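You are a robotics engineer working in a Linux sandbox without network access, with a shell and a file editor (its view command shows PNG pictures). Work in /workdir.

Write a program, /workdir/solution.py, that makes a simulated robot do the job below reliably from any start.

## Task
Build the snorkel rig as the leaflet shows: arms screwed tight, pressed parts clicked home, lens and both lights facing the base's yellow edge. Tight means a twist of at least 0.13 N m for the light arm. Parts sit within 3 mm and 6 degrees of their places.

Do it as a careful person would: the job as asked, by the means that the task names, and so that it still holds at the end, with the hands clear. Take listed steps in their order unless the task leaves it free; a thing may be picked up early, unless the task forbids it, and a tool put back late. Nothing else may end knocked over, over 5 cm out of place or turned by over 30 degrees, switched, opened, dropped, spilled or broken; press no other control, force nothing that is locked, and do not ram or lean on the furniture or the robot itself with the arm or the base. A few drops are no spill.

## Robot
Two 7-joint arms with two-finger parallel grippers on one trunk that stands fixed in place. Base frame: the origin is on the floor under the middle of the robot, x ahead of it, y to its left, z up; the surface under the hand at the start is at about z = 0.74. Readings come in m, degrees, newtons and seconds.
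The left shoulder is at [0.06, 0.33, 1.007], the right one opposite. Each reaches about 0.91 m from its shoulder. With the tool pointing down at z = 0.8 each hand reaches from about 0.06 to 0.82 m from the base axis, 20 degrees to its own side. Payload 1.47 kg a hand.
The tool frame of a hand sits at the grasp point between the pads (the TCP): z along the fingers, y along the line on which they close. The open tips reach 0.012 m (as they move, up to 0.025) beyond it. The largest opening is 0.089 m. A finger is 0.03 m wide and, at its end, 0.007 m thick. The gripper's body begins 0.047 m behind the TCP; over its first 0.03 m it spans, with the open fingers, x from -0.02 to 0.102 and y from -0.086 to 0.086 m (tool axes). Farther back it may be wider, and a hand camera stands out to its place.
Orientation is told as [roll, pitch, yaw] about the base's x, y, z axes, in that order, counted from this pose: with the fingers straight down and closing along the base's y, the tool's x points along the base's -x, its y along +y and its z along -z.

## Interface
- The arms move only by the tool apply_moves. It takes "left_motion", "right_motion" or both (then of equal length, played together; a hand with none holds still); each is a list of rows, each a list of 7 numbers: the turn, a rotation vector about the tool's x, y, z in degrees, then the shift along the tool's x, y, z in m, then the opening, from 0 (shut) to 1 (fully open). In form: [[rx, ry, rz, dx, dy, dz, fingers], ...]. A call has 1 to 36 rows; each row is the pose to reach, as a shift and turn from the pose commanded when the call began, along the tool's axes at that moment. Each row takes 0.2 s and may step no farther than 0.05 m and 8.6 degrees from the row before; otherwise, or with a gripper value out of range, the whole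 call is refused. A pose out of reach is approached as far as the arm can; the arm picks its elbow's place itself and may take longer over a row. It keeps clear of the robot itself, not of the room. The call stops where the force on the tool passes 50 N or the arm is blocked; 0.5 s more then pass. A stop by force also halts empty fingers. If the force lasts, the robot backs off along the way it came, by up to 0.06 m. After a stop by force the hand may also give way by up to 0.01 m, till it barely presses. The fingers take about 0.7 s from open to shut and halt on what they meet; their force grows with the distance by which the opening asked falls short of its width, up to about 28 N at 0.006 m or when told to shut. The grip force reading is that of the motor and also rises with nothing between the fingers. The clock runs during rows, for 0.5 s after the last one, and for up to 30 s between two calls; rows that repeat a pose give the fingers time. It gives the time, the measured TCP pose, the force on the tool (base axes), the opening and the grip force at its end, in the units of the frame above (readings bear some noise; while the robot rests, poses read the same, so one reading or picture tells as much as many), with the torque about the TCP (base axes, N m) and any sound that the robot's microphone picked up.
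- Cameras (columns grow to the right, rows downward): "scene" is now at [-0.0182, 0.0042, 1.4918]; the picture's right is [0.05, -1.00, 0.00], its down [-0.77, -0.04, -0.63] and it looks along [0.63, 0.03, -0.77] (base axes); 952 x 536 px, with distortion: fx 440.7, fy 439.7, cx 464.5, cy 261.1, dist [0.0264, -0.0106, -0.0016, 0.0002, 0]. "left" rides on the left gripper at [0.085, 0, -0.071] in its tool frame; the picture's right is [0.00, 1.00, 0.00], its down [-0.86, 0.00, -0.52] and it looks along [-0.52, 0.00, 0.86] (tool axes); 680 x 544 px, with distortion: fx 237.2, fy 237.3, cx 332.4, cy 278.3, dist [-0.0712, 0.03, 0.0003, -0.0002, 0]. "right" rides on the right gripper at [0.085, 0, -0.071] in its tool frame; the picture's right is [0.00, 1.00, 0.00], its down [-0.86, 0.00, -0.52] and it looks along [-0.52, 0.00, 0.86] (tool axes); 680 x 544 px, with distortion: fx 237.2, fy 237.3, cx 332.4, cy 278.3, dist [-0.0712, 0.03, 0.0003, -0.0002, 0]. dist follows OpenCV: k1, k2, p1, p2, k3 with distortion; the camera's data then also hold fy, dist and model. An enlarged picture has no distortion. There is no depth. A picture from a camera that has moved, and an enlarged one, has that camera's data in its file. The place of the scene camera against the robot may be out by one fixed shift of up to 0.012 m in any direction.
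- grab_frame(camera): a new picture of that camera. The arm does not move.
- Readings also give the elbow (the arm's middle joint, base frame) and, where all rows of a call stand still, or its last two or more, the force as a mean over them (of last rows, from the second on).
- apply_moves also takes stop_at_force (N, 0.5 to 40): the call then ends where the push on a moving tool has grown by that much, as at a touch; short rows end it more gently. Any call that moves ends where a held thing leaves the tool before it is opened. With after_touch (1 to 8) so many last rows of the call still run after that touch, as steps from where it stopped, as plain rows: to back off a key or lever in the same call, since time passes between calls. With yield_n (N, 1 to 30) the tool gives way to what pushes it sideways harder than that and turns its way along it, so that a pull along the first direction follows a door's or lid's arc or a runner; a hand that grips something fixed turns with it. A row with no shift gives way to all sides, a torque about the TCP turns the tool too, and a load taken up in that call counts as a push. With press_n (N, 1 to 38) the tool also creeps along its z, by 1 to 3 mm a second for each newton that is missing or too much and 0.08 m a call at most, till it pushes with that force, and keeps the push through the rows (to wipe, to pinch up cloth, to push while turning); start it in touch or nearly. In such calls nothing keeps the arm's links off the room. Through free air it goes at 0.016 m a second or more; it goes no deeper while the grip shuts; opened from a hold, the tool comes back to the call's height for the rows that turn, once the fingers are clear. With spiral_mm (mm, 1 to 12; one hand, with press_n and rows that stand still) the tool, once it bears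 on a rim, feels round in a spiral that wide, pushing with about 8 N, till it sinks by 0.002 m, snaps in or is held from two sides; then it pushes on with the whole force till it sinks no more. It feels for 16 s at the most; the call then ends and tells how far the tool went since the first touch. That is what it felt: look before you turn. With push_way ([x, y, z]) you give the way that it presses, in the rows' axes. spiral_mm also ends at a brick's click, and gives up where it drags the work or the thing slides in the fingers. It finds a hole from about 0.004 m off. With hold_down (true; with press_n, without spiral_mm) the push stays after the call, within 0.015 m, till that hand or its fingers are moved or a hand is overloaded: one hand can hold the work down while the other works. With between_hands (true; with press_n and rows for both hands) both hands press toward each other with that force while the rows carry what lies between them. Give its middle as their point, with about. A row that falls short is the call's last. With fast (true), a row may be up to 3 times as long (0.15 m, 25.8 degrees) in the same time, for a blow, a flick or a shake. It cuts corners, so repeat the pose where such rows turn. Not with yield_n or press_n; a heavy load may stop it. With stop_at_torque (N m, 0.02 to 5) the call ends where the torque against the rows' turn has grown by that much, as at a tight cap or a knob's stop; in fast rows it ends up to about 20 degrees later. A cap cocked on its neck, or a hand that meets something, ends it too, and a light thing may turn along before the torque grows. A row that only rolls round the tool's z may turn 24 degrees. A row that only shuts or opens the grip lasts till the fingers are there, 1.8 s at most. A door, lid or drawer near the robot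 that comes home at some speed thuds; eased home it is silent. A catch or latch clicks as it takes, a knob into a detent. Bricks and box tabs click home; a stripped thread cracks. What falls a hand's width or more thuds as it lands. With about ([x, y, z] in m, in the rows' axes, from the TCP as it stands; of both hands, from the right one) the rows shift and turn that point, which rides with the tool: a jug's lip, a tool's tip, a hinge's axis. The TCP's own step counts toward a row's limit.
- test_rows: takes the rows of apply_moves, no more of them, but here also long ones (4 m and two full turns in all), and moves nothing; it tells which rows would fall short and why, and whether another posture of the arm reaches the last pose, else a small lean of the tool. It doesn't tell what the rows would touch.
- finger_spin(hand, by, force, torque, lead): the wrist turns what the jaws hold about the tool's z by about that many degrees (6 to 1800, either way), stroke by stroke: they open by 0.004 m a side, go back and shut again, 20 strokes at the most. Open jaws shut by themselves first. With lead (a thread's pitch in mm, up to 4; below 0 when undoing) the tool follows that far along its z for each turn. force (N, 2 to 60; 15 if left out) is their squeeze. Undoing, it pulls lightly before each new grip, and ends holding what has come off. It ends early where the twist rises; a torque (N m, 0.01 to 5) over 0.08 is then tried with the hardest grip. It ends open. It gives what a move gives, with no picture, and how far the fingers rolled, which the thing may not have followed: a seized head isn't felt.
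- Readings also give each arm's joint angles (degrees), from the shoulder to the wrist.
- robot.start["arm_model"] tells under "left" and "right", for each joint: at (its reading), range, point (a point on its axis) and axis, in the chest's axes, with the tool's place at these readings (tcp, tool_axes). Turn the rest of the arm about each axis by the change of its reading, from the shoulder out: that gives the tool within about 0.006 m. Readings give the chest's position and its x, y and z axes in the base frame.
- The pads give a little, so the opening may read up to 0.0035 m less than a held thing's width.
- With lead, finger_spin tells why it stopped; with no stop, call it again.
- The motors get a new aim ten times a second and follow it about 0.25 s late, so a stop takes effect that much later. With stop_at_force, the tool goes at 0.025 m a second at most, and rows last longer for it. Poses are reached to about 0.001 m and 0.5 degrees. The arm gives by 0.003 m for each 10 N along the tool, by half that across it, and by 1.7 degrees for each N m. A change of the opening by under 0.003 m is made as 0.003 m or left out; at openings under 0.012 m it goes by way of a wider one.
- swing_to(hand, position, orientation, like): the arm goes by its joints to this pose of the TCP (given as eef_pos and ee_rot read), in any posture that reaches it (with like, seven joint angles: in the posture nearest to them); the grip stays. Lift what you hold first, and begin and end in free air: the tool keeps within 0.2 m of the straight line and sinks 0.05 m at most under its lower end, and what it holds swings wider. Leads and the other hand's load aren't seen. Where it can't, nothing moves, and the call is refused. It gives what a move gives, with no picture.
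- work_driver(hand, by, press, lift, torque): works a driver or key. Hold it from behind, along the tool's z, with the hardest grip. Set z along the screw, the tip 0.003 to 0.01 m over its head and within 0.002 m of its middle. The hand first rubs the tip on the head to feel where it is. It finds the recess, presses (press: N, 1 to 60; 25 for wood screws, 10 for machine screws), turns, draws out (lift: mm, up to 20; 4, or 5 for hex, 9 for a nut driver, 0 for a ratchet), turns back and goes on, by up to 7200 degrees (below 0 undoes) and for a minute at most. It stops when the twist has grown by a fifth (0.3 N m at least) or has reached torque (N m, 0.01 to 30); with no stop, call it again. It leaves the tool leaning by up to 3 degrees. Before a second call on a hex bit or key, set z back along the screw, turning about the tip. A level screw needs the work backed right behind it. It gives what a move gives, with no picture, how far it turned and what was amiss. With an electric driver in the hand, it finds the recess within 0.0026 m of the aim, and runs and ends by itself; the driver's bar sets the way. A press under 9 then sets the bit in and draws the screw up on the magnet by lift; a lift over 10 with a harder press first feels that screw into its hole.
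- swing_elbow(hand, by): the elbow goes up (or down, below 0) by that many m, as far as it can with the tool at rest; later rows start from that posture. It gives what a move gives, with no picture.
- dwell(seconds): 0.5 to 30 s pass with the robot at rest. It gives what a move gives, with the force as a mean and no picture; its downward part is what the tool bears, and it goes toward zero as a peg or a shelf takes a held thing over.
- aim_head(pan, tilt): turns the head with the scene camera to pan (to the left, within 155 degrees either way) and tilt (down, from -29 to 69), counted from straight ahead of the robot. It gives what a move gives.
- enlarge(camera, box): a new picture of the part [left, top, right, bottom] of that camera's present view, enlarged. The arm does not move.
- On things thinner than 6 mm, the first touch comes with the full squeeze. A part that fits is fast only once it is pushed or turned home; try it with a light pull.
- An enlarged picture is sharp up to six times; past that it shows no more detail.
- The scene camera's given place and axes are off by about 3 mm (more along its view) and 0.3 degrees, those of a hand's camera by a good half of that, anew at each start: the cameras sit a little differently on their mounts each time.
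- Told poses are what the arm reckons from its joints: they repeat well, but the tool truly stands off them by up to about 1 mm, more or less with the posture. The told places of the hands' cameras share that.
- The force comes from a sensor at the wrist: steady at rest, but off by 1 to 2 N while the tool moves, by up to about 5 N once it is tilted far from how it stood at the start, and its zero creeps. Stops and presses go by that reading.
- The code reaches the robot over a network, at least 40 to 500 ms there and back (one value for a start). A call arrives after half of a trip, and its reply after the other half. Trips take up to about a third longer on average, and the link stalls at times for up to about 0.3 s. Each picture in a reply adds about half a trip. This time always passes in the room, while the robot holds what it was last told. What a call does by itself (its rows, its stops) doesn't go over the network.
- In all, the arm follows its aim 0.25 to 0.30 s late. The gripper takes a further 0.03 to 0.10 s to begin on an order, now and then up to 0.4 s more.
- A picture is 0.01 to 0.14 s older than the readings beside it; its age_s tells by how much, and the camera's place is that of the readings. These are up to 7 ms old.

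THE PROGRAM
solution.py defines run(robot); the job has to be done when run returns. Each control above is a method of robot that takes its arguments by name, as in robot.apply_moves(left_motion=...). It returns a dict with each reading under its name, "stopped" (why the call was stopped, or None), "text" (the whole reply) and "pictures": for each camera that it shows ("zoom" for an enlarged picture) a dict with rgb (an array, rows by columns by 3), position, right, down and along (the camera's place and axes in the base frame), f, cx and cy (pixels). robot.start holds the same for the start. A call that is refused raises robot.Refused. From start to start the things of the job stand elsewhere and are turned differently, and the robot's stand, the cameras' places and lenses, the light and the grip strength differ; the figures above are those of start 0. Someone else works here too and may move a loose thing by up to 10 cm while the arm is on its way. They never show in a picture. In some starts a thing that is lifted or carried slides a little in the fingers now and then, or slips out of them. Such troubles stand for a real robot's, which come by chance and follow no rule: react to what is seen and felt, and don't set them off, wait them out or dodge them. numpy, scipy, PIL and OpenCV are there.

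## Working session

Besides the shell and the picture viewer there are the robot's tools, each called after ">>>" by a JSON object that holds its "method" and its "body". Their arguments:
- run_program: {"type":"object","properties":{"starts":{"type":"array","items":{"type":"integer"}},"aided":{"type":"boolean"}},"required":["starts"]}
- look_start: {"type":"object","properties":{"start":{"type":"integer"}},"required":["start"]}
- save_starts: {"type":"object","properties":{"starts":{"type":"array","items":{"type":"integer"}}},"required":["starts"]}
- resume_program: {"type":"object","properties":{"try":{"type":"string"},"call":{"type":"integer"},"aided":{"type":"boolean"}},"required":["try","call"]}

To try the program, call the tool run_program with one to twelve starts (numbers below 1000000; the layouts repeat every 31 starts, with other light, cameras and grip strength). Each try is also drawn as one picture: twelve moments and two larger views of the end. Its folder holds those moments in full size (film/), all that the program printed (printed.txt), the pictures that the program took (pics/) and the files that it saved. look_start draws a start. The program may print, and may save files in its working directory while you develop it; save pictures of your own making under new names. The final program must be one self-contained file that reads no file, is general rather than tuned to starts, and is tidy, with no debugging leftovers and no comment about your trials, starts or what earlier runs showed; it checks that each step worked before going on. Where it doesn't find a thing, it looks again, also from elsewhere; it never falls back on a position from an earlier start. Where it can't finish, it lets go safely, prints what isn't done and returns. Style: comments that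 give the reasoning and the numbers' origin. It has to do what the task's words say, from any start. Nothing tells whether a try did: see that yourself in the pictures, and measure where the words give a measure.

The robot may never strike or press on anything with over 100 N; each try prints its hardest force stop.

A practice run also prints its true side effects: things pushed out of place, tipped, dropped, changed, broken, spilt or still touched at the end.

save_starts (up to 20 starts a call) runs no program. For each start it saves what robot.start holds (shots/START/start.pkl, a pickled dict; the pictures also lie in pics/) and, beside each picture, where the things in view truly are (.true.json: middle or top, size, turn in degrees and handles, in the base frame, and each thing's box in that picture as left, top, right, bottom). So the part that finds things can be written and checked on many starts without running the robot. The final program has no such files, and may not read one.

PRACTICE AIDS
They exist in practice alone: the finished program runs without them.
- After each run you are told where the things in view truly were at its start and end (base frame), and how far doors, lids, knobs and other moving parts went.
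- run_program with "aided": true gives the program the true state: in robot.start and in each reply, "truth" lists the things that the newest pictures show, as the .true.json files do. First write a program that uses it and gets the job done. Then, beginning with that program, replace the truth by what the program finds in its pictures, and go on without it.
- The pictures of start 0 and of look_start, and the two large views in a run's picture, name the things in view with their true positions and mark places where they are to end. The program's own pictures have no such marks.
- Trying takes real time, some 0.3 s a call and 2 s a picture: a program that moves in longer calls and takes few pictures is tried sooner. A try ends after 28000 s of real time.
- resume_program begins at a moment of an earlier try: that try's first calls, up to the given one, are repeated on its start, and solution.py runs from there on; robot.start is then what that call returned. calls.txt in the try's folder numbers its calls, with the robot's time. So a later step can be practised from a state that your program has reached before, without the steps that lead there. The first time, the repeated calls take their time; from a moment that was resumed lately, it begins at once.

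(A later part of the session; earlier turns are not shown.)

>>> {"method": "run_program", "body": {"starts": [0,1,2,4,5,6], "aided": true}}

```text
start 0: the program ran to its end; ended at 650 s after 423 calls; force stops 0; side effects: rig grip is still touched; picture: runs/013_start0/film.png
truly, at the start (base frame, m): rig base middle [0.515, 0.019, 0.797], turned 117.0 degrees; white dive camera middle [0.713, -0.299, 0.766], turned -94.0 degrees; anti-fog cartridge middle [0.53, -0.419, 0.766], turned -72.0 degrees; dive filter middle [0.588, -0.327, 0.78], turned -84.0 degrees; bridge bar middle [0.748, 0.084, 0.762], turned -91.0 degrees; blue grip middle [0.589, 0.212, 0.782], turned 148.0 degrees; orange float middle [0.819, 0.281, 0.761], turned -144.0 degrees; orange float middle [0.501, 0.199, 0.761], turned -146.0 degrees; blue grip middle [0.657, 0.194, 0.782], turned 114.0 degrees; orange float middle [0.782, -0.279, 0.761], turned -116.0 degrees; orange float middle [0.683, -0.124, 0.761], turned -26.0 degrees; dive housing middle [0.454, -0.212, 0.761], turned 91.0 degrees; housing lid middle [0.585, -0.181, 0.753], turned 65.0 degrees; bubble level middle [0.528, -0.33, 0.748], turned -180.0 degrees; light arm middle [0.613, 0.476, 0.809], turned -56.0 degrees; dive light middle [0.528, 0.452, 0.767], turned -121.0 degrees
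truly, at the end (base frame, m): rig base middle [0.558, -0.037, 0.797], turned 169.0 degrees; white dive camera middle [0.567, -0.039, 0.781], turned 169.0 degrees; anti-fog cartridge middle [0.526, -0.031, 0.781], turned 170.0 degrees; dive filter middle [0.571, -0.014, 0.788], turned 169.0 degrees; bridge bar middle [0.748, 0.084, 0.762], turned -91.0 degrees; blue grip middle [0.261, 0.501, 1.073], turned -149.0 degrees; orange float middle [0.819, 0.281, 0.761], turned -144.0 degrees; orange float middle [0.501, 0.199, 0.761], turned -146.0 degrees; blue grip middle [0.656, -0.057, 0.793], turned 136.0 degrees; orange float middle [0.782, -0.279, 0.761], turned -116.0 degrees; orange float middle [0.683, -0.124, 0.761], turned -26.0 degrees; dive housing middle [0.559, -0.031, 0.772], turned 169.0 degrees; housing lid middle [0.558, -0.038, 0.8], turned 169.0 degrees; bubble level middle [0.528, -0.33, 0.748], turned -180.0 degrees; light arm middle [0.613, 0.476, 0.809], turned -56.0 degrees; dive light middle [0.528, 0.452, 0.767], turned -121.0 degrees
the grip doesn't go in
the right hand didn't get there (None)
the base isn't where it was
the base isn't where it was
the base isn't where it was
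the base isn't where it was
the base isn't where it was

start 1: the program ran to its end; ended at 346 s after 170 calls; force stops 0; side effects: none; picture: runs/013_start1/film.png
truly, at the start (base frame, m): rig base middle [0.547, -0.07, 0.797], turned -90.0 degrees; white dive camera middle [0.378, -0.163, 0.766], turned -53.0 degrees; anti-fog cartridge middle [0.447, -0.514, 0.766], turned -69.0 degrees; dive filter middle [0.626, -0.331, 0.78], turned -84.0 degrees; bridge bar middle [0.66, -0.045, 0.759], turned -108.0 degrees; blue grip middle [0.687, 0.133, 0.782], turned 78.0 degrees; orange float middle [0.797, 0.161, 0.761], turned -73.0 degrees; orange float middle [0.43, -0.021, 0.761], turned 152.0 degrees; blue grip middle [0.429, 0.085, 0.782], turned 15.0 degrees; orange float middle [0.675, -0.489, 0.761], turned 4.0 degrees; orange float middle [0.615, -0.414, 0.761], turned 152.0 degrees; dive housing middle [0.465, -0.323, 0.761], turned 125.0 degrees; housing lid middle [0.718, -0.256, 0.753], turned 87.0 degrees; bubble level middle [0.542, -0.505, 0.748], turned -178.0 degrees; light arm middle [0.638, 0.313, 0.809], turned -104.0 degrees; dive light middle [0.544, 0.379, 0.765], turned 109.0 degrees
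truly, at the end (base frame, m): rig base middle [0.547, -0.07, 0.797], turned -90.0 degrees; white dive camera middle [0.548, -0.062, 0.781], turned -90.0 degrees; anti-fog cartridge middle [0.548, -0.103, 0.781], turned 90.0 degrees; dive filter middle [0.568, -0.181, 0.753], turned 7.0 degrees; bridge bar middle [0.66, -0.045, 0.759], turned -108.0 degrees; blue grip middle [0.687, 0.133, 0.782], turned 78.0 degrees; orange float middle [0.797, 0.161, 0.761], turned -73.0 degrees; orange float middle [0.43, -0.021, 0.761], turned 152.0 degrees; blue grip middle [0.429, 0.085, 0.782], turned 15.0 degrees; orange float middle [0.675, -0.489, 0.761], turned 4.0 degrees; orange float middle [0.615, -0.414, 0.761], turned 152.0 degrees; dive housing middle [0.542, -0.07, 0.772], turned -90.0 degrees; housing lid middle [0.548, -0.07, 0.8], turned 90.0 degrees; bubble level middle [0.542, -0.505, 0.748], turned -178.0 degrees; light arm middle [0.638, 0.313, 0.809], turned -104.0 degrees; dive light middle [0.544, 0.379, 0.765], turned 109.0 degrees
the camera slipped out
the filter slipped out
no filter in sight
no filter in sight
no filter in sight
no filter in sight
no filter in sight

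start 2: the program ran to its end; ended at 343 s after 201 calls; force stops 0; side effects: none; picture: runs/013_start2/film.png
truly, at the start (base frame, m): rig base middle [0.61, 0.059, 0.797], turned -87.0 degrees; white dive camera middle [0.671, -0.442, 0.766], turned 94.0 degrees; anti-fog cartridge middle [0.58, -0.29, 0.766], turned -45.0 degrees; dive filter middle [0.665, -0.278, 0.78], turned -86.0 degrees; bridge bar middle [0.762, 0.098, 0.762], turned -81.0 degrees; blue grip middle [0.528, 0.16, 0.782], turned 73.0 degrees; orange float middle [0.363, 0.316, 0.761], turned 164.0 degrees; orange float middle [0.629, 0.246, 0.761], turned -58.0 degrees; blue grip middle [0.402, 0.236, 0.782], turned 48.0 degrees; orange float middle [0.888, -0.221, 0.761], turned 178.0 degrees; orange float middle [0.718, -0.12, 0.761], turned -144.0 degrees; dive housing middle [0.476, -0.032, 0.761], turned 55.0 degrees; housing lid middle [0.394, -0.17, 0.753], turned -170.0 degrees; bubble level middle [0.547, -0.143, 0.748], turned -45.0 degrees; light arm middle [0.691, 0.454, 0.809], turned -84.0 degrees; dive light middle [0.59, 0.529, 0.755], turned -126.0 degrees
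truly, at the end (base frame, m): rig base middle [0.61, 0.059, 0.797], turned -87.0 degrees; white dive camera middle [0.61, 0.066, 0.781], turned -87.0 degrees; anti-fog cartridge middle [0.612, 0.026, 0.781], turned 94.0 degrees; dive filter middle [0.584, 0.065, 0.788], turned -86.0 degrees; bridge bar middle [0.762, 0.098, 0.762], turned -81.0 degrees; blue grip middle [0.605, 0.158, 0.793], turned 88.0 degrees; orange float middle [0.363, 0.316, 0.761], turned 164.0 degrees; orange float middle [0.629, 0.246, 0.761], turned -58.0 degrees; blue grip middle [0.402, 0.236, 0.782], turned 48.0 degrees; orange float middle [0.888, -0.221, 0.761], turned 178.0 degrees; orange float middle [0.718, -0.12, 0.761], turned -144.0 degrees; dive housing middle [0.604, 0.058, 0.772], turned -87.0 degrees; housing lid middle [0.611, 0.059, 0.8], turned 93.0 degrees; bubble level middle [0.547, -0.143, 0.748], turned -45.0 degrees; light arm middle [0.691, 0.454, 0.809], turned -84.0 degrees; dive light middle [0.59, 0.529, 0.755], turned -126.0 degrees
the hand met something over the housing
the left hand didn't get there (None)
no grip in sight
no grip in sight
no grip in sight
no grip in sight
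no grip in sight

start 4: the program ran to its end; ended at 535 s after 263 calls; force stops 0; side effects: rig tray is still touched; rig grip is still touched; picture: runs/013_start4/film.png
truly, at the start (base frame, m): rig base middle [0.589, -0.044, 0.797], turned -92.0 degrees; white dive camera middle [0.402, -0.13, 0.766], turned 59.0 degrees; anti-fog cartridge middle [0.5, -0.384, 0.766], turned -51.0 degrees; dive filter middle [0.628, -0.47, 0.78], turned -75.0 degrees; bridge bar middle [0.723, -0.153, 0.748], turned -102.0 degrees; blue grip middle [0.632, 0.128, 0.782], turned 140.0 degrees; orange float middle [0.794, 0.124, 0.761], turned -154.0 degrees; orange float middle [0.688, 0.053, 0.761], turned 30.0 degrees; blue grip middle [0.496, -0.024, 0.782], turned -105.0 degrees; orange float middle [0.626, -0.357, 0.761], turned -84.0 degrees; orange float middle [0.583, -0.234, 0.761], turned 164.0 degrees; dive housing middle [0.463, -0.232, 0.761], turned 104.0 degrees; housing lid middle [0.334, -0.297, 0.753], turned 83.0 degrees; bubble level middle [0.44, -0.358, 0.748], turned -149.0 degrees; light arm middle [0.582, 0.369, 0.809], turned -59.0 degrees; dive light middle [0.433, 0.333, 0.762], turned 101.0 degrees
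truly, at the end (base frame, m): rig base middle [0.254, 0.415, 0.797], turned 27.0 degrees; white dive camera middle [0.246, 0.412, 0.781], turned 27.0 degrees; anti-fog cartridge middle [0.282, 0.432, 0.781], turned -153.0 degrees; dive filter middle [0.258, 0.389, 0.788], turned -153.0 degrees; bridge bar middle [0.723, -0.153, 0.748], turned -102.0 degrees; blue grip middle [0.255, 0.496, 1.07], turned -178.0 degrees; orange float middle [0.794, 0.124, 0.761], turned -154.0 degrees; orange float middle [0.688, 0.053, 0.761], turned 30.0 degrees; blue grip middle [0.327, 0.138, 0.755], turned -51.0 degrees; orange float middle [0.626, -0.357, 0.761], turned -84.0 degrees; orange float middle [0.583, -0.234, 0.761], turned 164.0 degrees; dive housing middle [0.256, 0.41, 0.772], turned 27.0 degrees; housing lid middle [0.253, 0.416, 0.8], turned -153.0 degrees; bubble level middle [0.44, -0.358, 0.748], turned -149.0 degrees; light arm middle [0.586, 0.371, 0.809], turned -60.0 degrees; dive light middle [0.437, 0.354, 0.76], turned 56.0 degrees
the grip doesn't go in
the left hand didn't get there (None)
the left hand didn't get there (None)
the grip isn't where it was
the base isn't where it was
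the left hand didn't get there (None)

start 5: the program ran to its end; ended at 1098 s after 576 calls; force stops 0; side effects: none; picture: runs/013_start5/film.png
truly, at the start (base frame, m): rig base middle [0.452, -0.114, 0.797], turned -179.0 degrees; white dive camera middle [0.553, -0.214, 0.766], turned -115.0 degrees; anti-fog cartridge middle [0.463, -0.447, 0.766], turned -77.0 degrees; dive filter middle [0.706, -0.362, 0.78], turned -85.0 degrees; bridge bar middle [0.439, 0.061, 0.748], turned -179.0 degrees; blue grip middle [0.459, 0.349, 0.782], turned -141.0 degrees; orange float middle [0.673, 0.062, 0.761], turned 57.0 degrees; orange float middle [0.814, 0.125, 0.761], turned 34.0 degrees; blue grip middle [0.622, -0.089, 0.782], turned 82.0 degrees; orange float middle [0.699, -0.266, 0.761], turned 123.0 degrees; orange float middle [0.553, -0.385, 0.761], turned -102.0 degrees; dive housing middle [0.357, -0.269, 0.761], turned 37.0 degrees; housing lid middle [0.718, -0.501, 0.753], turned 167.0 degrees; bubble level middle [0.623, -0.279, 0.748], turned 176.0 degrees; light arm middle [0.691, 0.261, 0.809], turned -89.0 degrees; dive light middle [0.412, 0.148, 0.755], turned -171.0 degrees
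truly, at the end (base frame, m): rig base middle [0.452, -0.112, 0.797], turned -180.0 degrees; white dive camera middle [0.46, -0.113, 0.781], turned -180.0 degrees; anti-fog cartridge middle [0.419, -0.113, 0.781], turned 0.0 degrees; dive filter middle [0.46, -0.087, 0.788], turned 0.0 degrees; bridge bar middle [0.452, -0.114, 0.844], turned -180.0 degrees; blue grip middle [0.351, -0.114, 0.793], turned -172.0 degrees; orange float middle [0.551, -0.113, 0.881], turned -78.0 degrees; orange float middle [0.352, -0.114, 0.923], turned 4.0 degrees; blue grip middle [0.552, -0.113, 0.793], turned 83.0 degrees; orange float middle [0.551, -0.113, 0.923], turned 123.0 degrees; orange float middle [0.352, -0.114, 0.881], turned -72.0 degrees; dive housing middle [0.452, -0.107, 0.772], turned -180.0 degrees; housing lid middle [0.452, -0.113, 0.8], turned -180.0 degrees; bubble level middle [0.452, -0.114, 0.853], turned -155.0 degrees; light arm middle [0.352, -0.114, 0.901], turned -163.0 degrees; dive light middle [0.552, -0.113, 0.97], turned 180.0 degrees
the grip doesn't go in
the left hand didn't get there (None)
the left hand didn't get there (None)
the left hand didn't get there (None)
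EXC rn r
           ~^^^^^^^^^^^^^
  File "solution.py", line 1503, in go
    raise Trouble(f"the {hand.name} hand didn't get there ({stopped})")
<run_path>.Trouble: the left hand didn't get there (None)

start 6: the program ran to its end; ended at 860 s after 425 calls; force stops 0; side effects: none; picture: runs/013_start6/film.png
truly, at the start (base frame, m): rig base middle [0.428, 0.1, 0.797], turned 169.0 degrees; white dive camera middle [0.656, -0.213, 0.766], turned 155.0 degrees; anti-fog cartridge middle [0.552, -0.435, 0.766], turned -57.0 degrees; dive filter middle [0.595, -0.343, 0.78], turned -91.0 degrees; bridge bar middle [0.648, 0.055, 0.762], turned -97.0 degrees; blue grip middle [0.811, 0.399, 0.782], turned -115.0 degrees; orange float middle [0.73, 0.419, 0.761], turned 123.0 degrees; orange float middle [0.736, 0.236, 0.761], turned -108.0 degrees; blue grip middle [0.853, 0.321, 0.782], turned -65.0 degrees; orange float middle [0.67, -0.335, 0.761], turned 144.0 degrees; orange float middle [0.393, -0.105, 0.761], turned -129.0 degrees; dive housing middle [0.467, -0.526, 0.761], turned -138.0 degrees; housing lid middle [0.543, -0.119, 0.753], turned -169.0 degrees; bubble level middle [0.404, -0.386, 0.748], turned -164.0 degrees; light arm middle [0.625, 0.397, 0.809], turned -78.0 degrees; dive light middle [0.517, 0.195, 0.755], turned -91.0 degrees
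truly, at the end (base frame, m): rig base middle [0.428, 0.101, 0.797], turned 169.0 degrees; white dive camera middle [0.436, 0.098, 0.781], turned 169.0 degrees; anti-fog cartridge middle [0.395, 0.105, 0.781], turned -11.0 degrees; dive filter middle [0.441, 0.124, 0.788], turned -11.0 degrees; bridge bar middle [0.427, 0.1, 0.844], turned -10.0 degrees; blue grip middle [0.33, 0.119, 0.793], turned -156.0 degrees; orange float middle [0.526, 0.081, 0.923], turned 82.0 degrees; orange float middle [0.33, 0.118, 0.881], turned -134.0 degrees; blue grip middle [0.527, 0.081, 0.793], turned -91.0 degrees; orange float middle [0.329, 0.118, 0.923], turned -150.0 degrees; orange float middle [0.525, 0.081, 0.881], turned -94.0 degrees; dive housing middle [0.429, 0.106, 0.772], turned 169.0 degrees; housing lid middle [0.428, 0.1, 0.8], turned 169.0 degrees; bubble level middle [0.427, 0.1, 0.853], turned -99.0 degrees; light arm middle [0.329, 0.118, 0.901], turned -134.0 degrees; dive light middle [0.526, 0.081, 0.97], turned 170.0 degrees
the left hand didn't get there (no free way)
the left hand didn't get there (no free way)
the left hand didn't get there (no free way)
the left hand didn't get there (no free way)
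the left hand didn't get there (no free way)
the left hand didn't get there (no free way)
```

```bash
cd /workdir; dev/lg 013_start6 | grep -v " go \|^[0-9c]* inspect [a-z]* [lr] d" | sed -n '1,400p' | cut -c1-170 | awk 'NR<=32 || /=====/ {print; next} {a[NR]=$0; print}' | head -215
```

```text
0c2 mount left d[-1.7 -1.2 -0.9]r[-0.2 0 0.1] 0.7782028099092771
5c6 mount right d[-0.6 1.1 2.5]r[0.1 0 -0.1] 0.799214605722793
12c14 update 13.1s rest:0.00 housing:0.65 #1
32c16 inspect base l [428.2 99.7 740 ]y169.4l0.1 d[-5.5 6.9 0 ]r[0 -0.2 0.2] 0.78 err[0.4 0.6 0 ]y0t0/0 #2
32c16 set up base[0.4 0.6 0 float[3.6 -1.1 0 float[-0.3 4.3 0 float[0.7 3.5 0 float[0.4 -0.3 0 grip[-0.4 4.7 0.6 grip[0.7 3.9 0.6 lid[1.7 0.3 -0.1 cartridge[2.7 -2.8 0 le
32c16 ===== housing [0 0 10.5] cpu18
32c16 route housing 0.1s r0(0.7)d30w38 r0(0.3)d30w38
44c20 inspect housing r [471.7 -530.3 739.5]y-138.5l0.2 d[-9 11 -0.6]r[-0.1 -0.3 179.8] 0.89 err[0.4 0.5 -0.5]y-0t0/0 #3
44c20 route housing 0.1s r0(0.4)d30w38 r0(0.3)d30w38
52c23 inspect housing r [471 -530.6 739.7]y-138.3l0.2 d[-0.7 -0.3 0.2]r[0 0.2 0.2] 0.83 err[-0.3 0.2 -0.3]y-0t0/0 #4
67c33 hold housing w37.9 d[-0.3 0.1 -0.4]r[-0.4 0.2 -0.2] [0.85] err[0.2 0 0.4]y-0t0/1 #6
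67c33 rig d[-0.4 -1.1 -0.2]r[0 0 -0.4] met0.80 err[0 -0.5 -0.2]y-0t0/0 #7
67c33 mouth base d[0 -0.1 0 ]r[0.1 0 0 ] met0.86 #8
71c35 apply r d[0 0.1 2.4] F[0.6, 0.3, 0.7] Tz0.01 w37.9 FORCE 
72c36 apply r d[-0.1 0.3 2.1] F[-0.5, -1.0, 4.0] Tz0.01 w37.9 
73c37 apply r d[-0.1 0.3 2 ] F[-1.0, -0.8, 7.4] Tz0.01 w37.9 
74c38 apply r d[-0.2 0.6 1.7] F[-2.6, -3.6, 13.0] Tz0.04 w37.9 
76c39 apply r d[-0.3 0.4 0.6] F[-3.4, -5.8, 19.2] Tz0.12 w37.9 {'heard': 'snap'}
76c40 apply r d[-0.3 0.2 0.6] F[0.9, 2.4, 6.2] Tz0.07 w37.9 
80c43 verify housing d[-0.1 -0.6 1.3]r[-0.1 -0.1 0 ] [0.85 1 ] err[0.2 0.4 0.6]y-0t0/0 #9
80c43 ===== cartridge [33.2 0 14.3] cpu21
80c43 route cartridge 1.7s r0(1.2)d12w29 r0(1.3)d12w29
86c46 inspect cartridge r [551.7 -435.5 740.1]y123.5l0.1 d[-3.1 2.2 0.1]r[0.1 0.1 -0.8] 0.98 err[-0.4 -0.5 0.1]y0t0/0 #10
99c56 hold cartridge w28.8 d[-0.9 -0.2 1.2]r[-0.3 0.9 -0.2] [0.8] err[-0.6 0.3 -0.5]y-0t1/1 #12
99c56 rig d[0 0.8 0.8]r[0 0 0] met0.70 err[0 0.2 0.6]y0t0/0 #13
99c56 mouth housing d[-0.1 -0.1 -0.1]r[0 0 -0.1] met0.79 #14
104c58 apply r d[0.3 -0.1 33.8] F[-0.4, 0.2, 0.2] Tz0.01 w28.8 FORCE 
105c59 apply r d[0.4 -0.1 34.1] F[-0.5, 0.3, 0.5] Tz0.01 w28.8 
110c60 apply r d[0 -1.2 -0.2] F[-0.1, 0.7, 0.7] Tz0.01 w28.8 FORCE 
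113c63 verify cartridge d[0.6 0.9 0.2]r[-0.3 0.3 -0.5] [0.75 0.54] err[-0.5 0.7 0.1]y-0t0/1 #15
113c63 ===== camera [-8 0 14.3] cpu24
113c63 route camera 0.3s r0(0.7)d12w30 r0(0.8)d12w30
117c66 inspect camera r [656.1 -213.9 740.1]y155.5l0.1 d[-1.8 -0.1 0 ]r[0 0.2 0.2] 0.94 err[0 -1.2 0.3]y1t0/0 #16
128c76 hold camera w30.0 d[-0.7 0.1 0.4]r[0.1 1 0 ] [0.79 0.79] err[0 -0.5 0.5]y-0t1/1 #18
128c76 rig d[-0.2 0 0 ]r[-0.1 0 0.1] met0.77 err[-0.2 0.2 0.7]y0t0/0 #19
128c76 mouth housing d[0.1 -0.4 0.2]r[0 0.1 -0.1] met0.79 #20
138c78 apply r d[0.2 -0.1 -0.2] F[0.5, 0.5, 0.4] Tz0.01 w30.0 FORCE 
141c81 verify camera d[-1.1 -0.2 0.8]r[-1.3 -1.6 -0.2] [0.84 0.84] err[0.5 0.5 1 ]y-0t0/2 #21
141c81 ===== lid [0 0 46.5] cpu28
141c81 route lid 0.2s r0(0.5)d16w45 r0(0.6)d16w45
145c84 inspect lid r [542.9 -118.9 740.7]y-168.8l0.5 d[-1.6 -0.2 0.6]r[-0.1 0.4 0 ] 0.92 err[0 0.2 0.5]y0t0/0 #22
157c94 hold lid w44.9 d[-0.3 0.1 -0.9]r[0 -0.8 -0.3] [0.93] err[-0.7 0.5 0.7]y0t1/1 #24
157c94 rig d[0 -0.1 -0.2]r[0 0 -0.1] met0.79 err[-0.2 0.2 0.5]y0t0/0 #25
157c94 mouth housing d[0.1 -0.1 -0.4]r[-0.1 0 -0.1] met0.77 #26
164c96 apply r d[-0.2 0.1 3 ] F[0.0, -0.5, 1.3] Tz0.03 w44.9 FORCE 
165c97 apply r d[-0.1 0.1 2.7] F[-0.4, -1.3, 4.1] Tz0.05 w44.9 
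166c98 apply r d[0.1 0 2.4] F[-1.1, -1.0, 7.2] Tz0.05 w44.9 
167c99 apply r d[0.3 0.1 1.9] F[-2.9, -3.9, 13.1] Tz0.05 w44.9 
168c100 apply r d[0 -0.4 1.1] F[-4.3, -6.3, 18.6] Tz0.05 w44.9 {'heard': 'snap'}
169c101 apply r d[0 -0.5 1.1] F[0.8, 0.7, 8.3] Tz0.07 w44.9 
172c104 verify lid d[-0.2 0 0.6]r[-0.1 -0.8 -0.4] [0.97 1 ] err[-0.3 0.1 0.4]y-0t0/1 #27
172c104 ===== filter [-8 -26.6 13.7] cpu29
172c104 route filter 1.0s r0(1.1)d8w5 r0(1.0)d8w5
178c107 inspect filter r [595.8 -343.6 746.2]y-91.6l0.2 d[-1.8 0.5 0.2]r[0 -0.2 -3.3] 0.97 err[0.7 -0.6 0.2]y-1t0/0 #28
190c117 hold filter w4.8 d[-1.6 0 1.6]r[-0.5 0.6 -0.3] [0.83] err[-1.2 1 -1.8]y0t1/1 #30
190c117 rig d[-0.1 -0.3 0.7]r[0 0 0.1] met0.68 err[-0.4 -0.1 1.1]y0t0/0 #31
190c117 mouth housing d[0.5 -0.2 0 ]r[0 0 0.3] met0.63 #32
197c119 apply r d[-0.4 0.4 27.5] F[0.1, -0.3, 0.6] Tz0.0 w4.8 FORCE 
198c120 apply r d[-0.2 0.5 27.7] F[0.1, -0.3, 0.4] Tz0.0 w4.8 
200c121 apply r d[-0.5 0.1 27.1] F[0.1, -0.1, 0.7] Tz0.0 w4.8 FORCE 
200c121 STUCK
204c126 hold filter w4.8 d[-1.4 0 1 ]r[0 0.9 0 ] [0.84] err[-1.9 0.9 -2.2]y0t1/1 #33
204c126 rig d[-0.1 -0.1 0 ]r[0 0 0] met0.68 err[-0.5 -0.2 1.1]y0t0/0 #34
204c126 mouth housing d[1.2 -0.2 0 ]r[-0.1 0 1 ] met0.62 #35
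211c128 apply r d[0.8 0 28.3] F[0.3, 0.1, 1.5] Tz0.0 w4.8 FORCE 
212c129 apply r d[0.8 0 28.3] F[0.2, -0.3, 1.1] Tz0.0 w4.8 
213c130 apply r d[0.8 0.2 28.3] F[0.1, -0.1, 0.9] Tz0.01 w4.8 FORCE 
223c131 apply r {'press_n': 8, 'spiral_mm': 3} d[-3.3 0.5 -3.8] F[-0.2, 0.3, 1.2] Tz0.01 w4.8 it sank and bears again, or is held from two sides
224c132 apply r d[-3.6 0.5 -2.8] F[0.0, 0.2, 0.5] Tz0.0 w4.8 
227c135 verify filter d[-3.3 0.7 0.4]r[0.4 2.3 0.9] [0.9 0.88] err[2.4 -1 1.3]y1t0/2 #36
227c135 ===== grip [-100 0 10] cpu33
227c135 route grip 0.1s l20(1.5)d30w29 l20(1.5)d30w29
236c139 inspect grip l [852.9 321 742.3]y180.0l0.0 d[-0.7 -3.9 2.3]r[0 0.2 0 ] 0.82 err[-0.1 0 2.8]t0/0 #37
248c149 hold grip w27.1 d[-1 0.5 1.4]r[0.3 0.4 0.4] [0.84] err[-0.8 0.2 -1 ]t0/1 #39
248c149 rig d[0.5 0.4 -1.7]r[-0.1 0.1 -0.1] met0.82 err[0.2 0.3 -0.6]y-0t0/0 #40
248c149 mouth base d[0 0 0]r[0 0 0] met0.76 #41
259c151 apply l d[-0.6 -0.4 36 ] F[0.7, -0.1, -0.4] Tz0.01 w30.0 
261c152 apply l d[-0.4 -0.5 25.5] F[0.4, -0.1, -0.5] Tz0.01 w30.0 FORCE 
262c153 apply l d[-0.4 -0.5 25.6] F[0.2, 0.1, -0.6] Tz0.01 w30.0 
264c154 apply l d[-0.7 -0.3 17.6] F[0.4, 0.1, -0.5] Tz0.0 w30.0 FORCE 
265c155 apply l d[-0.7 -0.3 17.6] F[0.4, 0.2, -0.4] Tz0.0 w30.0 
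266c156 apply l d[-0.7 -0.3 17.4] F[0.0, 0.0, -0.4] Tz0.02 w30.0 FORCE 
266c156 STUCK
272c161 hold grip w30.0 d[2.1 -0.5 -1.9]r[-0.1 -0.9 -0.4] [0.9] err[0.6 -0.2 1.4]t1/1 #42
272c161 rig d[-0.4 0 -0.1]r[0.1 0 0.1] met0.81 err[-0.3 0.2 -0.6]y0t0/0 #43
272c161 mouth base d[0.9 0 0 ]r[0 0 0] met0.47 #44
282c163 apply l d[0.3 0.2 35.4] F[0.6, -0.4, -0.4] Tz0.02 w30.0 
287c164 apply l d[0.3 -0.1 3 ] F[0.5, -0.4, 0.3] Tz0.02 w30.0 FORCE 
290c167 verify grip d[0.3 0.2 4.4]r[-0.3 -0.2 0 ] [0.95 0.68] err[-0.7 0 3.2]t0/0 #45
290c167 ===== grip [100 0 10] cpu34
290c167 route grip 0.1s l10(1.4)d42w29 l10(0.5)d42w29
295c170 inspect grip l [810.8 399.8 741.4]y-179.9l0.2 d[0.3 -3.9 1.3]r[-0.1 0.4 0.1] 0.83 err[-0.1 0.8 1.9]t0/0 #46
308c180 hold grip w27.1 d[-1.4 0.4 1.1]r[-0.6 -0.1 -0.7] [0.79 0.8 ] err[-0.4 -0.3 -0.7]t0/1 #48
308c180 rig d[-0.8 -0.3 0.3]r[0 -0.1 0 ] met0.77 err[-0.2 -0.2 -0.3]y-0t0/0 #49
308c180 mouth base d[-0.3 0 0 ]r[0 0 0] met0.56 #50
320c182 apply l d[0.5 0 35.3] F[0.5, -0.5, -0.3] Tz0.01 w30.0 
325c183 apply l d[0.6 -0.2 0.5] F[0.3, 0.2, 0.7] Tz0.0 w30.0 FORCE 
328c186 verify grip d[-1.4 0.2 3.4]r[-0.3 -0.1 0 ] [0.96 0.68] err[0.5 -0.5 2.6]t0/0 #51
328c186 ===== bar [0 0 95] cpu37
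328c186 route bar 0.2s l10(2.1)d8w28 l10(1.3)d8w28
333c189 inspect bar l [648.6 54.7 752.4]y83.2l1.2 d[-9.5 -4.5 8.5]r[0.2 4.4 -1.6] 0.85 err[0.6 -0.5 -1.1]y0t0/1 #52
333c189 route bar 0.1s l1(1.0)d12w28 l0(0.7)d12w28
336c192 inspect bar l [648.6 55.4 752.4]y83.2l0.9 d[0 0.8 0 ]r[-0.4 0.4 0 ] 0.87 err[0.6 0.3 -1.1]y0t0/1 #53
350c203 hold bar w28.1 d[-0.1 -0.1 0.1]r[0.2 -0.7 -0.1] [0.6 0.6] err[-0.3 -0.4 -0.8]y-0t0/1 #55
350c203 rig d[0.4 -0.2 0.8]r[0.1 0 0.1] met0.68 err[-0.1 -0.4 0.6]y0t0/0 #56
350c203 mouth base d[-0.4 0 0 ]r[0 0 0.3] met0.56 #57 #58
360c205 apply l d[0.5 0.2 0.6] F[0.7, -0.1, 0.6] Tz0.01 w28.1 FORCE 
363c208 verify bar d[0 -0.2 -0.2]r[0.1 -0.8 -0.1] [0.81 1 ] err[0.3 -0.3 -1.1]y0t0/1 #59
363c208 ===== arm [-100 0 103] cpu44
363c208 route arm 0.1s l0(0.2)d42w16 l0(0.2)d42w16
367c211 inspect arm l [638.5 328.4 752.2]y165.0l0.2 d[-0.2 -3.2 0.2]r[0.1 0.3 0 ] 0.82 #60
378c221 hold arm w16.1 d[0.5 -0.1 0.3]r[-0.5 -0.2 0 ] [0.48 0.5 ] #62
378c221 rig d[-0.6 0.6 -1.1]r[-0.1 0 -0.4] met0.66 err[-1 0.3 -0.5]y-0t0/0 #63
378c221 mouth base d[0.6 -0.2 0 ]r[0 0 0] met0.78 #64
385c223 apply l d[0.7 -0.2 5.8] F[0.7, -0.2, 0.3] Tz0.01 w16.1 FORCE 
444c224 finge l {'by': 1080, 'lead': 1.25, 'torque': 0.19} d[1.3 0 2.4] F[0.5, -0.1, -0.2] Tz0.01 w24.7 {'fingers rolled': 1060.0, 'strokes': 7}
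444c224 text: ['fingers rolled: 1060.0', 'strokes: 7']
465c225 finge l {'by': 1080, 'lead': 1.25, 'torque': 0.19} d[1.5 0.8 2.5] F[0.3, -0.2, -0.2] Tz0.0 w24.7 the twist at the wrist rose to the torque asked for {'fingers rol
465c225 text: ['fingers rolled: 21.0', 'strokes: 2', 'stopped: the twist at the wrist rose to the torque asked for']
468c228 verify arm d[-0.9 -0.9 2.6]r[-0.2 -0.3 0 ] [0.78 1 ] #65
468c228 ===== arm [100 0 103] cpu47
468c228 route arm 0.1s l0(0.2)d42w16 l0(0.2)d42w16
473c231 inspect arm l [624.5 396.9 752.1]y-0.0l0.2 d[0.6 -3.6 0.1]r[0.1 0.3 0 ] 0.87 err[-0.4 -0.2 0.1]t0/0 #66
484c241 hold arm w15.6 d[0.7 -0.1 0 ]r[-0.3 -0.3 0 ] [0.52 0.52] err[0.3 -0.6 0.2]t0/1 #68
484c241 rig d[0.3 -0.1 0.2]r[0.1 -0.3 0.3] met0.80 err[-0.4 -0.1 -0.2]y0t0/0 #69
484c241 mouth base d[0.4 0.2 0 ]r[0 0 0] met0.83 #70
491c243 apply l d[0.6 0.6 5.9] F[0.8, 1.0, 0.1] Tz0.02 w15.6 FORCE 
549c244 finge l {'by': 1080, 'lead': 1.25, 'torque': 0.19} d[0.9 0.5 1.7] F[0.3, 0.1, -0.1] Tz0.01 w24.7 {'fingers rolled': 1060.0, 'strokes': 7}
549c244 text: ['fingers rolled: 1060.0', 'strokes: 7']
569c245 finge l {'by': 1080, 'lead': 1.25, 'torque': 0.19} d[1.2 0.2 1.4] F[0.2, 0.1, -0.2] Tz0.01 w24.7 the twist at the wrist rose to the torque asked for {'fingers rol
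569c245 text: ['fingers rolled: 21.0', 'strokes: 2', 'stopped: the twist at the wrist rose to the torque asked for']
572c248 verify arm d[-0.7 -0.3 1.9]r[0 -0.4 0 ] [0.8 1 ] err[0.8 -0.3 0.4]t0/0 #71
572c248 ===== float [-100 0 119] cpu50
572c248 route float 3.0s l0(0.9)d8w46 l0(0.9)d8w46
579c251 inspect float l [392.9 -104.2 740.1]y120.0l0.0 d[-0.5 1.1 0.1]r[0 0 0] 0.92 err[-0.1 0.8 0.1]t0/0 #72
592c261 hold float w46.1 d[0.1 -0.1 0.3]r[0.2 -0.2 0 ] [0.86] err[-0.5 -0.2 1 ]t0/0 #74
592c261 rig d[-1.5 0.8 0.1]r[-0.1 0.3 0.1] met0.71 err[-1.3 0 -0.1]y0t0/0 #75
592c261 mouth arm d[0 0 0.3]r[0.1 -0.1 0 ] met0.70 #76
603c263 apply l d[0.4 -0.1 29.2] F[0.6, -0.2, 0.0] Tz0.01 w46.1 
607c264 apply l d[0.6 -0.2 1.4] F[0.3, 0.2, 0.3] Tz0.01 w46.1 FORCE 
610c267 verify float d[-0.1 0 1.4]r[0.2 -0.2 0 ] [0.93 0.76] err[-0.1 0.5 0.3]t0/0 #77
610c267 ===== float [100 0 119] cpu55
610c267 route float 1.9s l10(1.1)d8w46 l10(1.2)d8w46
617c270 inspect float l [735.8 236.5 739.9]y165.0l0.1 d[-0.9 -3 -0.1]r[0.1 -0.1 0 ] 0.81 err[-0.2 0.5 -0.1]t0/0 #78
631c280 hold float w46.1 d[-0.4 0 0.6]r[-0.5 0.1 -0.4] [0.91] err[0 -0.2 -0.2]t1/1 #80
631c280 rig d[0.7 -0.1 -0.5]r[0 -0.1 0 ] met0.78 err[-0.7 -0.1 -0.6]y0t0/0 #81
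631c280 mouth arm d[0.1 -0.1 0 ]r[-0.1 -0.1 0 ] met0.86 #82
642c282 apply l d[0.5 -0.5 29.2] F[0.1, 0.3, 0.1] Tz0.01 w46.1 
646c283 apply l d[0.5 -0.7 1.9] F[0.1, 0.0, 0.5] Tz0.01 w46.1 FORCE 
648c286 verify float d[0.3 -0.4 1.3]r[0 -0.3 0 ] [0.89 0.69] err[-1.5 0.9 -0.3]t0/0 #83
648c286 ===== float [-100 0 161] cpu59
648c286 route float 0.1s l10(0.4)d30w46 l10(0.6)d30w46
654c289 inspect float l [729.8 419.6 739.4]y-165.0l0.0 d[0.2 -3.7 -0.6]r[0 -0.1 0 ] 0.81 err[-0.2 0.6 -0.6]t0/0 #84
667c299 hold float w45.6 d[-0.5 0 0.6]r[0.1 -0.1 0.1] [0.81] err[-0.1 -0.4 0.3]t0/0 #86
667c299 rig d[0.1 0.2 0.9]r[0 -0.1 -0.1] met0.75 err[-0.7 0.1 0.4]y0t0/0 #87
667c299 mouth arm d[0.8 -0.1 0.1]r[0 -0.1 0 ] met0.81 #88
677c301 apply l d[0.4 0.3 0.6] F[0.2, 0.0, 0.6] Tz0.02 w45.6 FORCE 
680c304 verify float d[-0.8 0.3 0.5]r[-0.2 -0.3 0 ] [0.86 0.82] err[-0.3 0 0.2]t0/0 #89
680c304 ===== float [100 0 161] cpu61
680c304 route float 0.1s r0(0.3)d30w46 r0(0.3)d30w46
688c308 inspect float r [670.6 -334.9 740.5]y180.0l0.2 d[-3.1 1.1 0.5]r[0 -0.3 0 ] 0.87 err[0.5 0 0.5]t0/0 #90
701c318 hold float w45.1 d[-0.4 0 0 ]r[0.2 -0.4 0 ] [0.88] err[-0.3 0.1 0.1]t0/0 #92
701c318 rig d[0.4 0.1 0.1]r[0 0.1 0.5] met0.66 err[-0.2 0.2 0.4]y1t0/0 #93
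701c318 mouth arm d[0 0.1 0.3]r[0.1 0 0 ] met0.70 #94
711c320 apply r d[-0.1 0.3 0.7] F[0.7, 0.4, 1.0] Tz0.01 w45.1 FORCE 
714c323 verify float d[0 -0.5 0.6]r[-0.4 -0.2 0 ] [0.92 0.83] err[0.2 0.2 0 ]t0/0 #95
714c323 ===== level [0 0 103] cpu62
714c323 route level 0.3s r0(1.0)d12w26 r0(0.7)d12w26
719c326 inspect level r [403.2 -385.3 740.1]y165.0l0.1 d[-2.9 3.6 0.1]r[0 0.1 0 ] 0.88 err[-0.7 0.7 0.4]t0/0 #96
732c336 hold level w25.7 d[-0.4 0 0.3]r[0.4 0.2 0 ] [0.8] err[-0.2 -0.9 -0.3]t1/0 #98
732c336 rig d[-0.4 -0.3 0.5]r[0 0 -0.2] met0.75 err[-0.6 -0.2 0.9]y1t0/0 #99
732c336 mouth bar d[0.1 0 0.2]r[0 0 0.1] met0.89 #100
736c338 apply r d[-0.4 -0.1 7.4] F[0.1, -0.4, 0.6] Tz0.01 w25.7 FORCE 
738c339 apply r d[-0.3 0 7.6] F[0.5, 0.0, 0.3] Tz0.02 w25.7 
739c340 apply r d[-0.4 -0.1 7.5] F[0.4, -0.1, 0.4] Tz0.01 w25.7 FORCE 
739c340 STUCK
742c345 hold level w25.7 d[0 0 0]r[0.1 0 0 ] [0.79 0.81] err[0.1 -0.3 -0.3]t0/0 #101
742c345 rig d[0.3 -0.1 -0.2]r[-0.1 -0.1 -0.1] met0.74 err[-0.3 -0.2 0.7]y0t0/0 #102
742c345 mouth bar d[0.1 0 0.3]r[0 0 0.3] met0.87 #103
749c347 apply r d[-0.1 0.3 7.9] F[0.3, -0.3, 0.4] Tz0.01 w25.7 FORCE 
750c348 apply r d[0.2 0.5 8.2] F[0.7, 0.2, 0.4] Tz0.01 w25.7 
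751c349 apply r d[-0.3 -0.5 7.4] F[0.2, -0.1, 0.7] Tz0.01 w25.7 FORCE 
755c350 apply r {'press_n': 8, 'spiral_mm': 3} d[-0.5 -0.9 1.3] F[0.6, -0.1, 1.4] Tz0.01 w25.7 it sank and bears again, or is held from two sides
756c351 apply r d[-0.5 -0.8 1.4] F[0.4, 0.3, 1.2] Tz0.01 w25.7 FORCE 
757c352 apply r d[-0.5 -0.7 1.3] F[-0.4, -1.0, 4.2] Tz0.01 w25.7 
758c353 apply r d[-0.5 -0.7 1.2] F[-1.6, -2.7, 7.7] Tz0.0 w25.7 
759c354 apply r d[-0.5 -0.8 1.1] F[-3.2, -3.8, 13.6] Tz0.01 w25.7 
760c355 apply r d[-0.5 -0.7 1 ] F[-3.3, -5.3, 18.1] Tz0.01 w25.7 
761c356 apply r d[-1 -0.8 -0.5] F[-3.5, -5.0, 21.3] Tz0.0 w25.7 {'heard': 'snap'}
762c357 apply r d[-1 -0.9 -0.5] F[1.4, 2.3, 8.8] Tz0.0 w25.7 
765c360 verify level d[0.4 0.6 0.9]r[0.2 -0.3 0.3] [0.91 1 ] err[-0.1 -0.7 -0.1]t0/0 #104
765c360 ===== light [-100 0 206.5] cpu68
765c360 route light 0.2s l32(2.5)d12w62 l50(3.2)d12w62
774c364 inspect light l [515.7 173.5 759.9]y78.4l97.3 d[1.1 -1.1 1.6]r[-15.2 0.9 -1.8] 0.86 err[0.1 1 2 ]t80/97 #105
774c364 route light 2.0s l7(0.8)d16w62 l10(0.6)d16w62 l30(0.9)d16w62 l50(3.0)d16w62
780c367 inspect light l [516.9 173.2 750.6]y-90.2l78.7 d[0.6 -0.6 -2 ]r[18.5 -1.6 1.6] 0.93 err[0.6 0.4 0 ]t80/79 #106
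780c367 route light 0.2s l29(1.5)d12w62 l50(3.2)d12w62
784c370 inspect light l [516.8 173.3 750.7]y-91.1l79.6 d[-0.1 0.2 -0.3]r[-0.9 -0.2 0 ] 0.88 err[0.5 0.6 -0.2]t80/80 #107
802c380 hold light w62.4 d[-0.6 0 0.3]r[-0.8 0.1 -0.2] [0.68 0.71] err[-1.5 0.7 1 ]y0t9/1 #109
802c380 rig d[-0.1 0.9 -0.2]r[0 0 -0.3] met0.70 err[-0.4 0.6 0.5]y0t0/0 #110
802c380 mouth arm d[0.4 0 0 ]r[0 0 0] met0.91 #111
808c382 apply l d[0 -0.2 12 ] F[0.1, 0.1, 0.5] Tz0.05 w62.4 FORCE 
809c383 apply l d[0.1 -0.2 12 ] F[0.2, 0.2, 0.3] Tz0.04 w62.4 
811c384 apply l d[-0.1 -0.3 12 ] F[0.4, 0.3, 0.9] Tz0.01 w62.4 FORCE 
811c384 STUCK
814c389 hold light w62.4 d[-0.1 0 0.1]r[-0.1 0 -0.3] [0.64 0.69] err[-1.3 0.6 0.3]y0t8/0 #112
814c389 rig d[-0.3 -0.1 -0.2]r[0 0 0] met0.78 err[-0.6 0.5 0.3]y0t0/0 #113
814c389 mouth arm d[0.4 0 0.1]r[0 0 0] met0.91 #114
820c391 apply l d[-0.4 -0.6 12 ] F[0.0, 0.5, 0.7] Tz0.01 w62.4 FORCE 
821c392 apply l d[-0.4 -0.7 12 ] F[0.2, 0.5, 0.3] Tz0.0 w62.4 
822c393 apply l d[-0.4 -0.8 11.8] F[-0.2, 0.4, 0.8] Tz0.02 w62.4 FORCE 
827c394 apply l {'press_n': 8, 'spiral_mm': 3} d[-2.3 -1 2.2] F[0.3, 1.0, 2.3] Tz0.05 w61.9 it sank and bears again, or is held from two sides
828c395 apply l d[-2.4 -1 2.3] F[0.8, 0.6, 2.1] Tz0.03 w61.9 FORCE 
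830c396 apply l d[-2.4 -1 2.2] F[0.5, 0.6, 3.0] Tz0.03 w61.9 
831c397 apply l d[-2.2 -1 1.8] F[-3.3, 1.8, 6.7] Tz0.03 w61.9 
```

```bash
cd /workdir && wc -l src/*.py && ls runs | tail -20 && cat dev/lg && cat dev/mk
```

```text
    9 src/00_head.py
  234 src/10_shapes.py
  300 src/15_parts.py
  173 src/20_fit.py
  151 src/25_find.py
  147 src/28_bench.py
   79 src/29_camera.py
  153 src/30_hand.py
  202 src/40_plan.py
  393 src/50_work.py
 1841 total
006_start1
007_start0
007_start15
007_start3
007_start4
007_start7
007_start9
008_start13
009_start1
009_start4
010_start1
010_start4
011_start1
012_start1
013_start0
013_start1
013_start2
013_start4
013_start5
013_start6
#!/bin/bash
# lg RUN
grep -v "text: \[\]" /workdir/runs/$1/log.txt | grep -v "route.*held.* [lr][0-9]*([0-9.]*)d[0-9]*w[0-9]*$" | sed 's/stopped in row [0-9]* ([a-z]* hand)://; s/; the commanded.*//; s/  */ /g; s/\[ /[/g; s/\. / /g; s/\.\]/]/g; s/-0\([] ]\)/0\1/g; s/^\[\([0-9]*\)s c\([0-9]*\)\]/\1c\2/' | cut -c1-${W:-220}
#!/bin/bash
cd /workdir && python3 dev/mkexp.py 99 "$@" dev/trace.py && python3 dev/names.py
```

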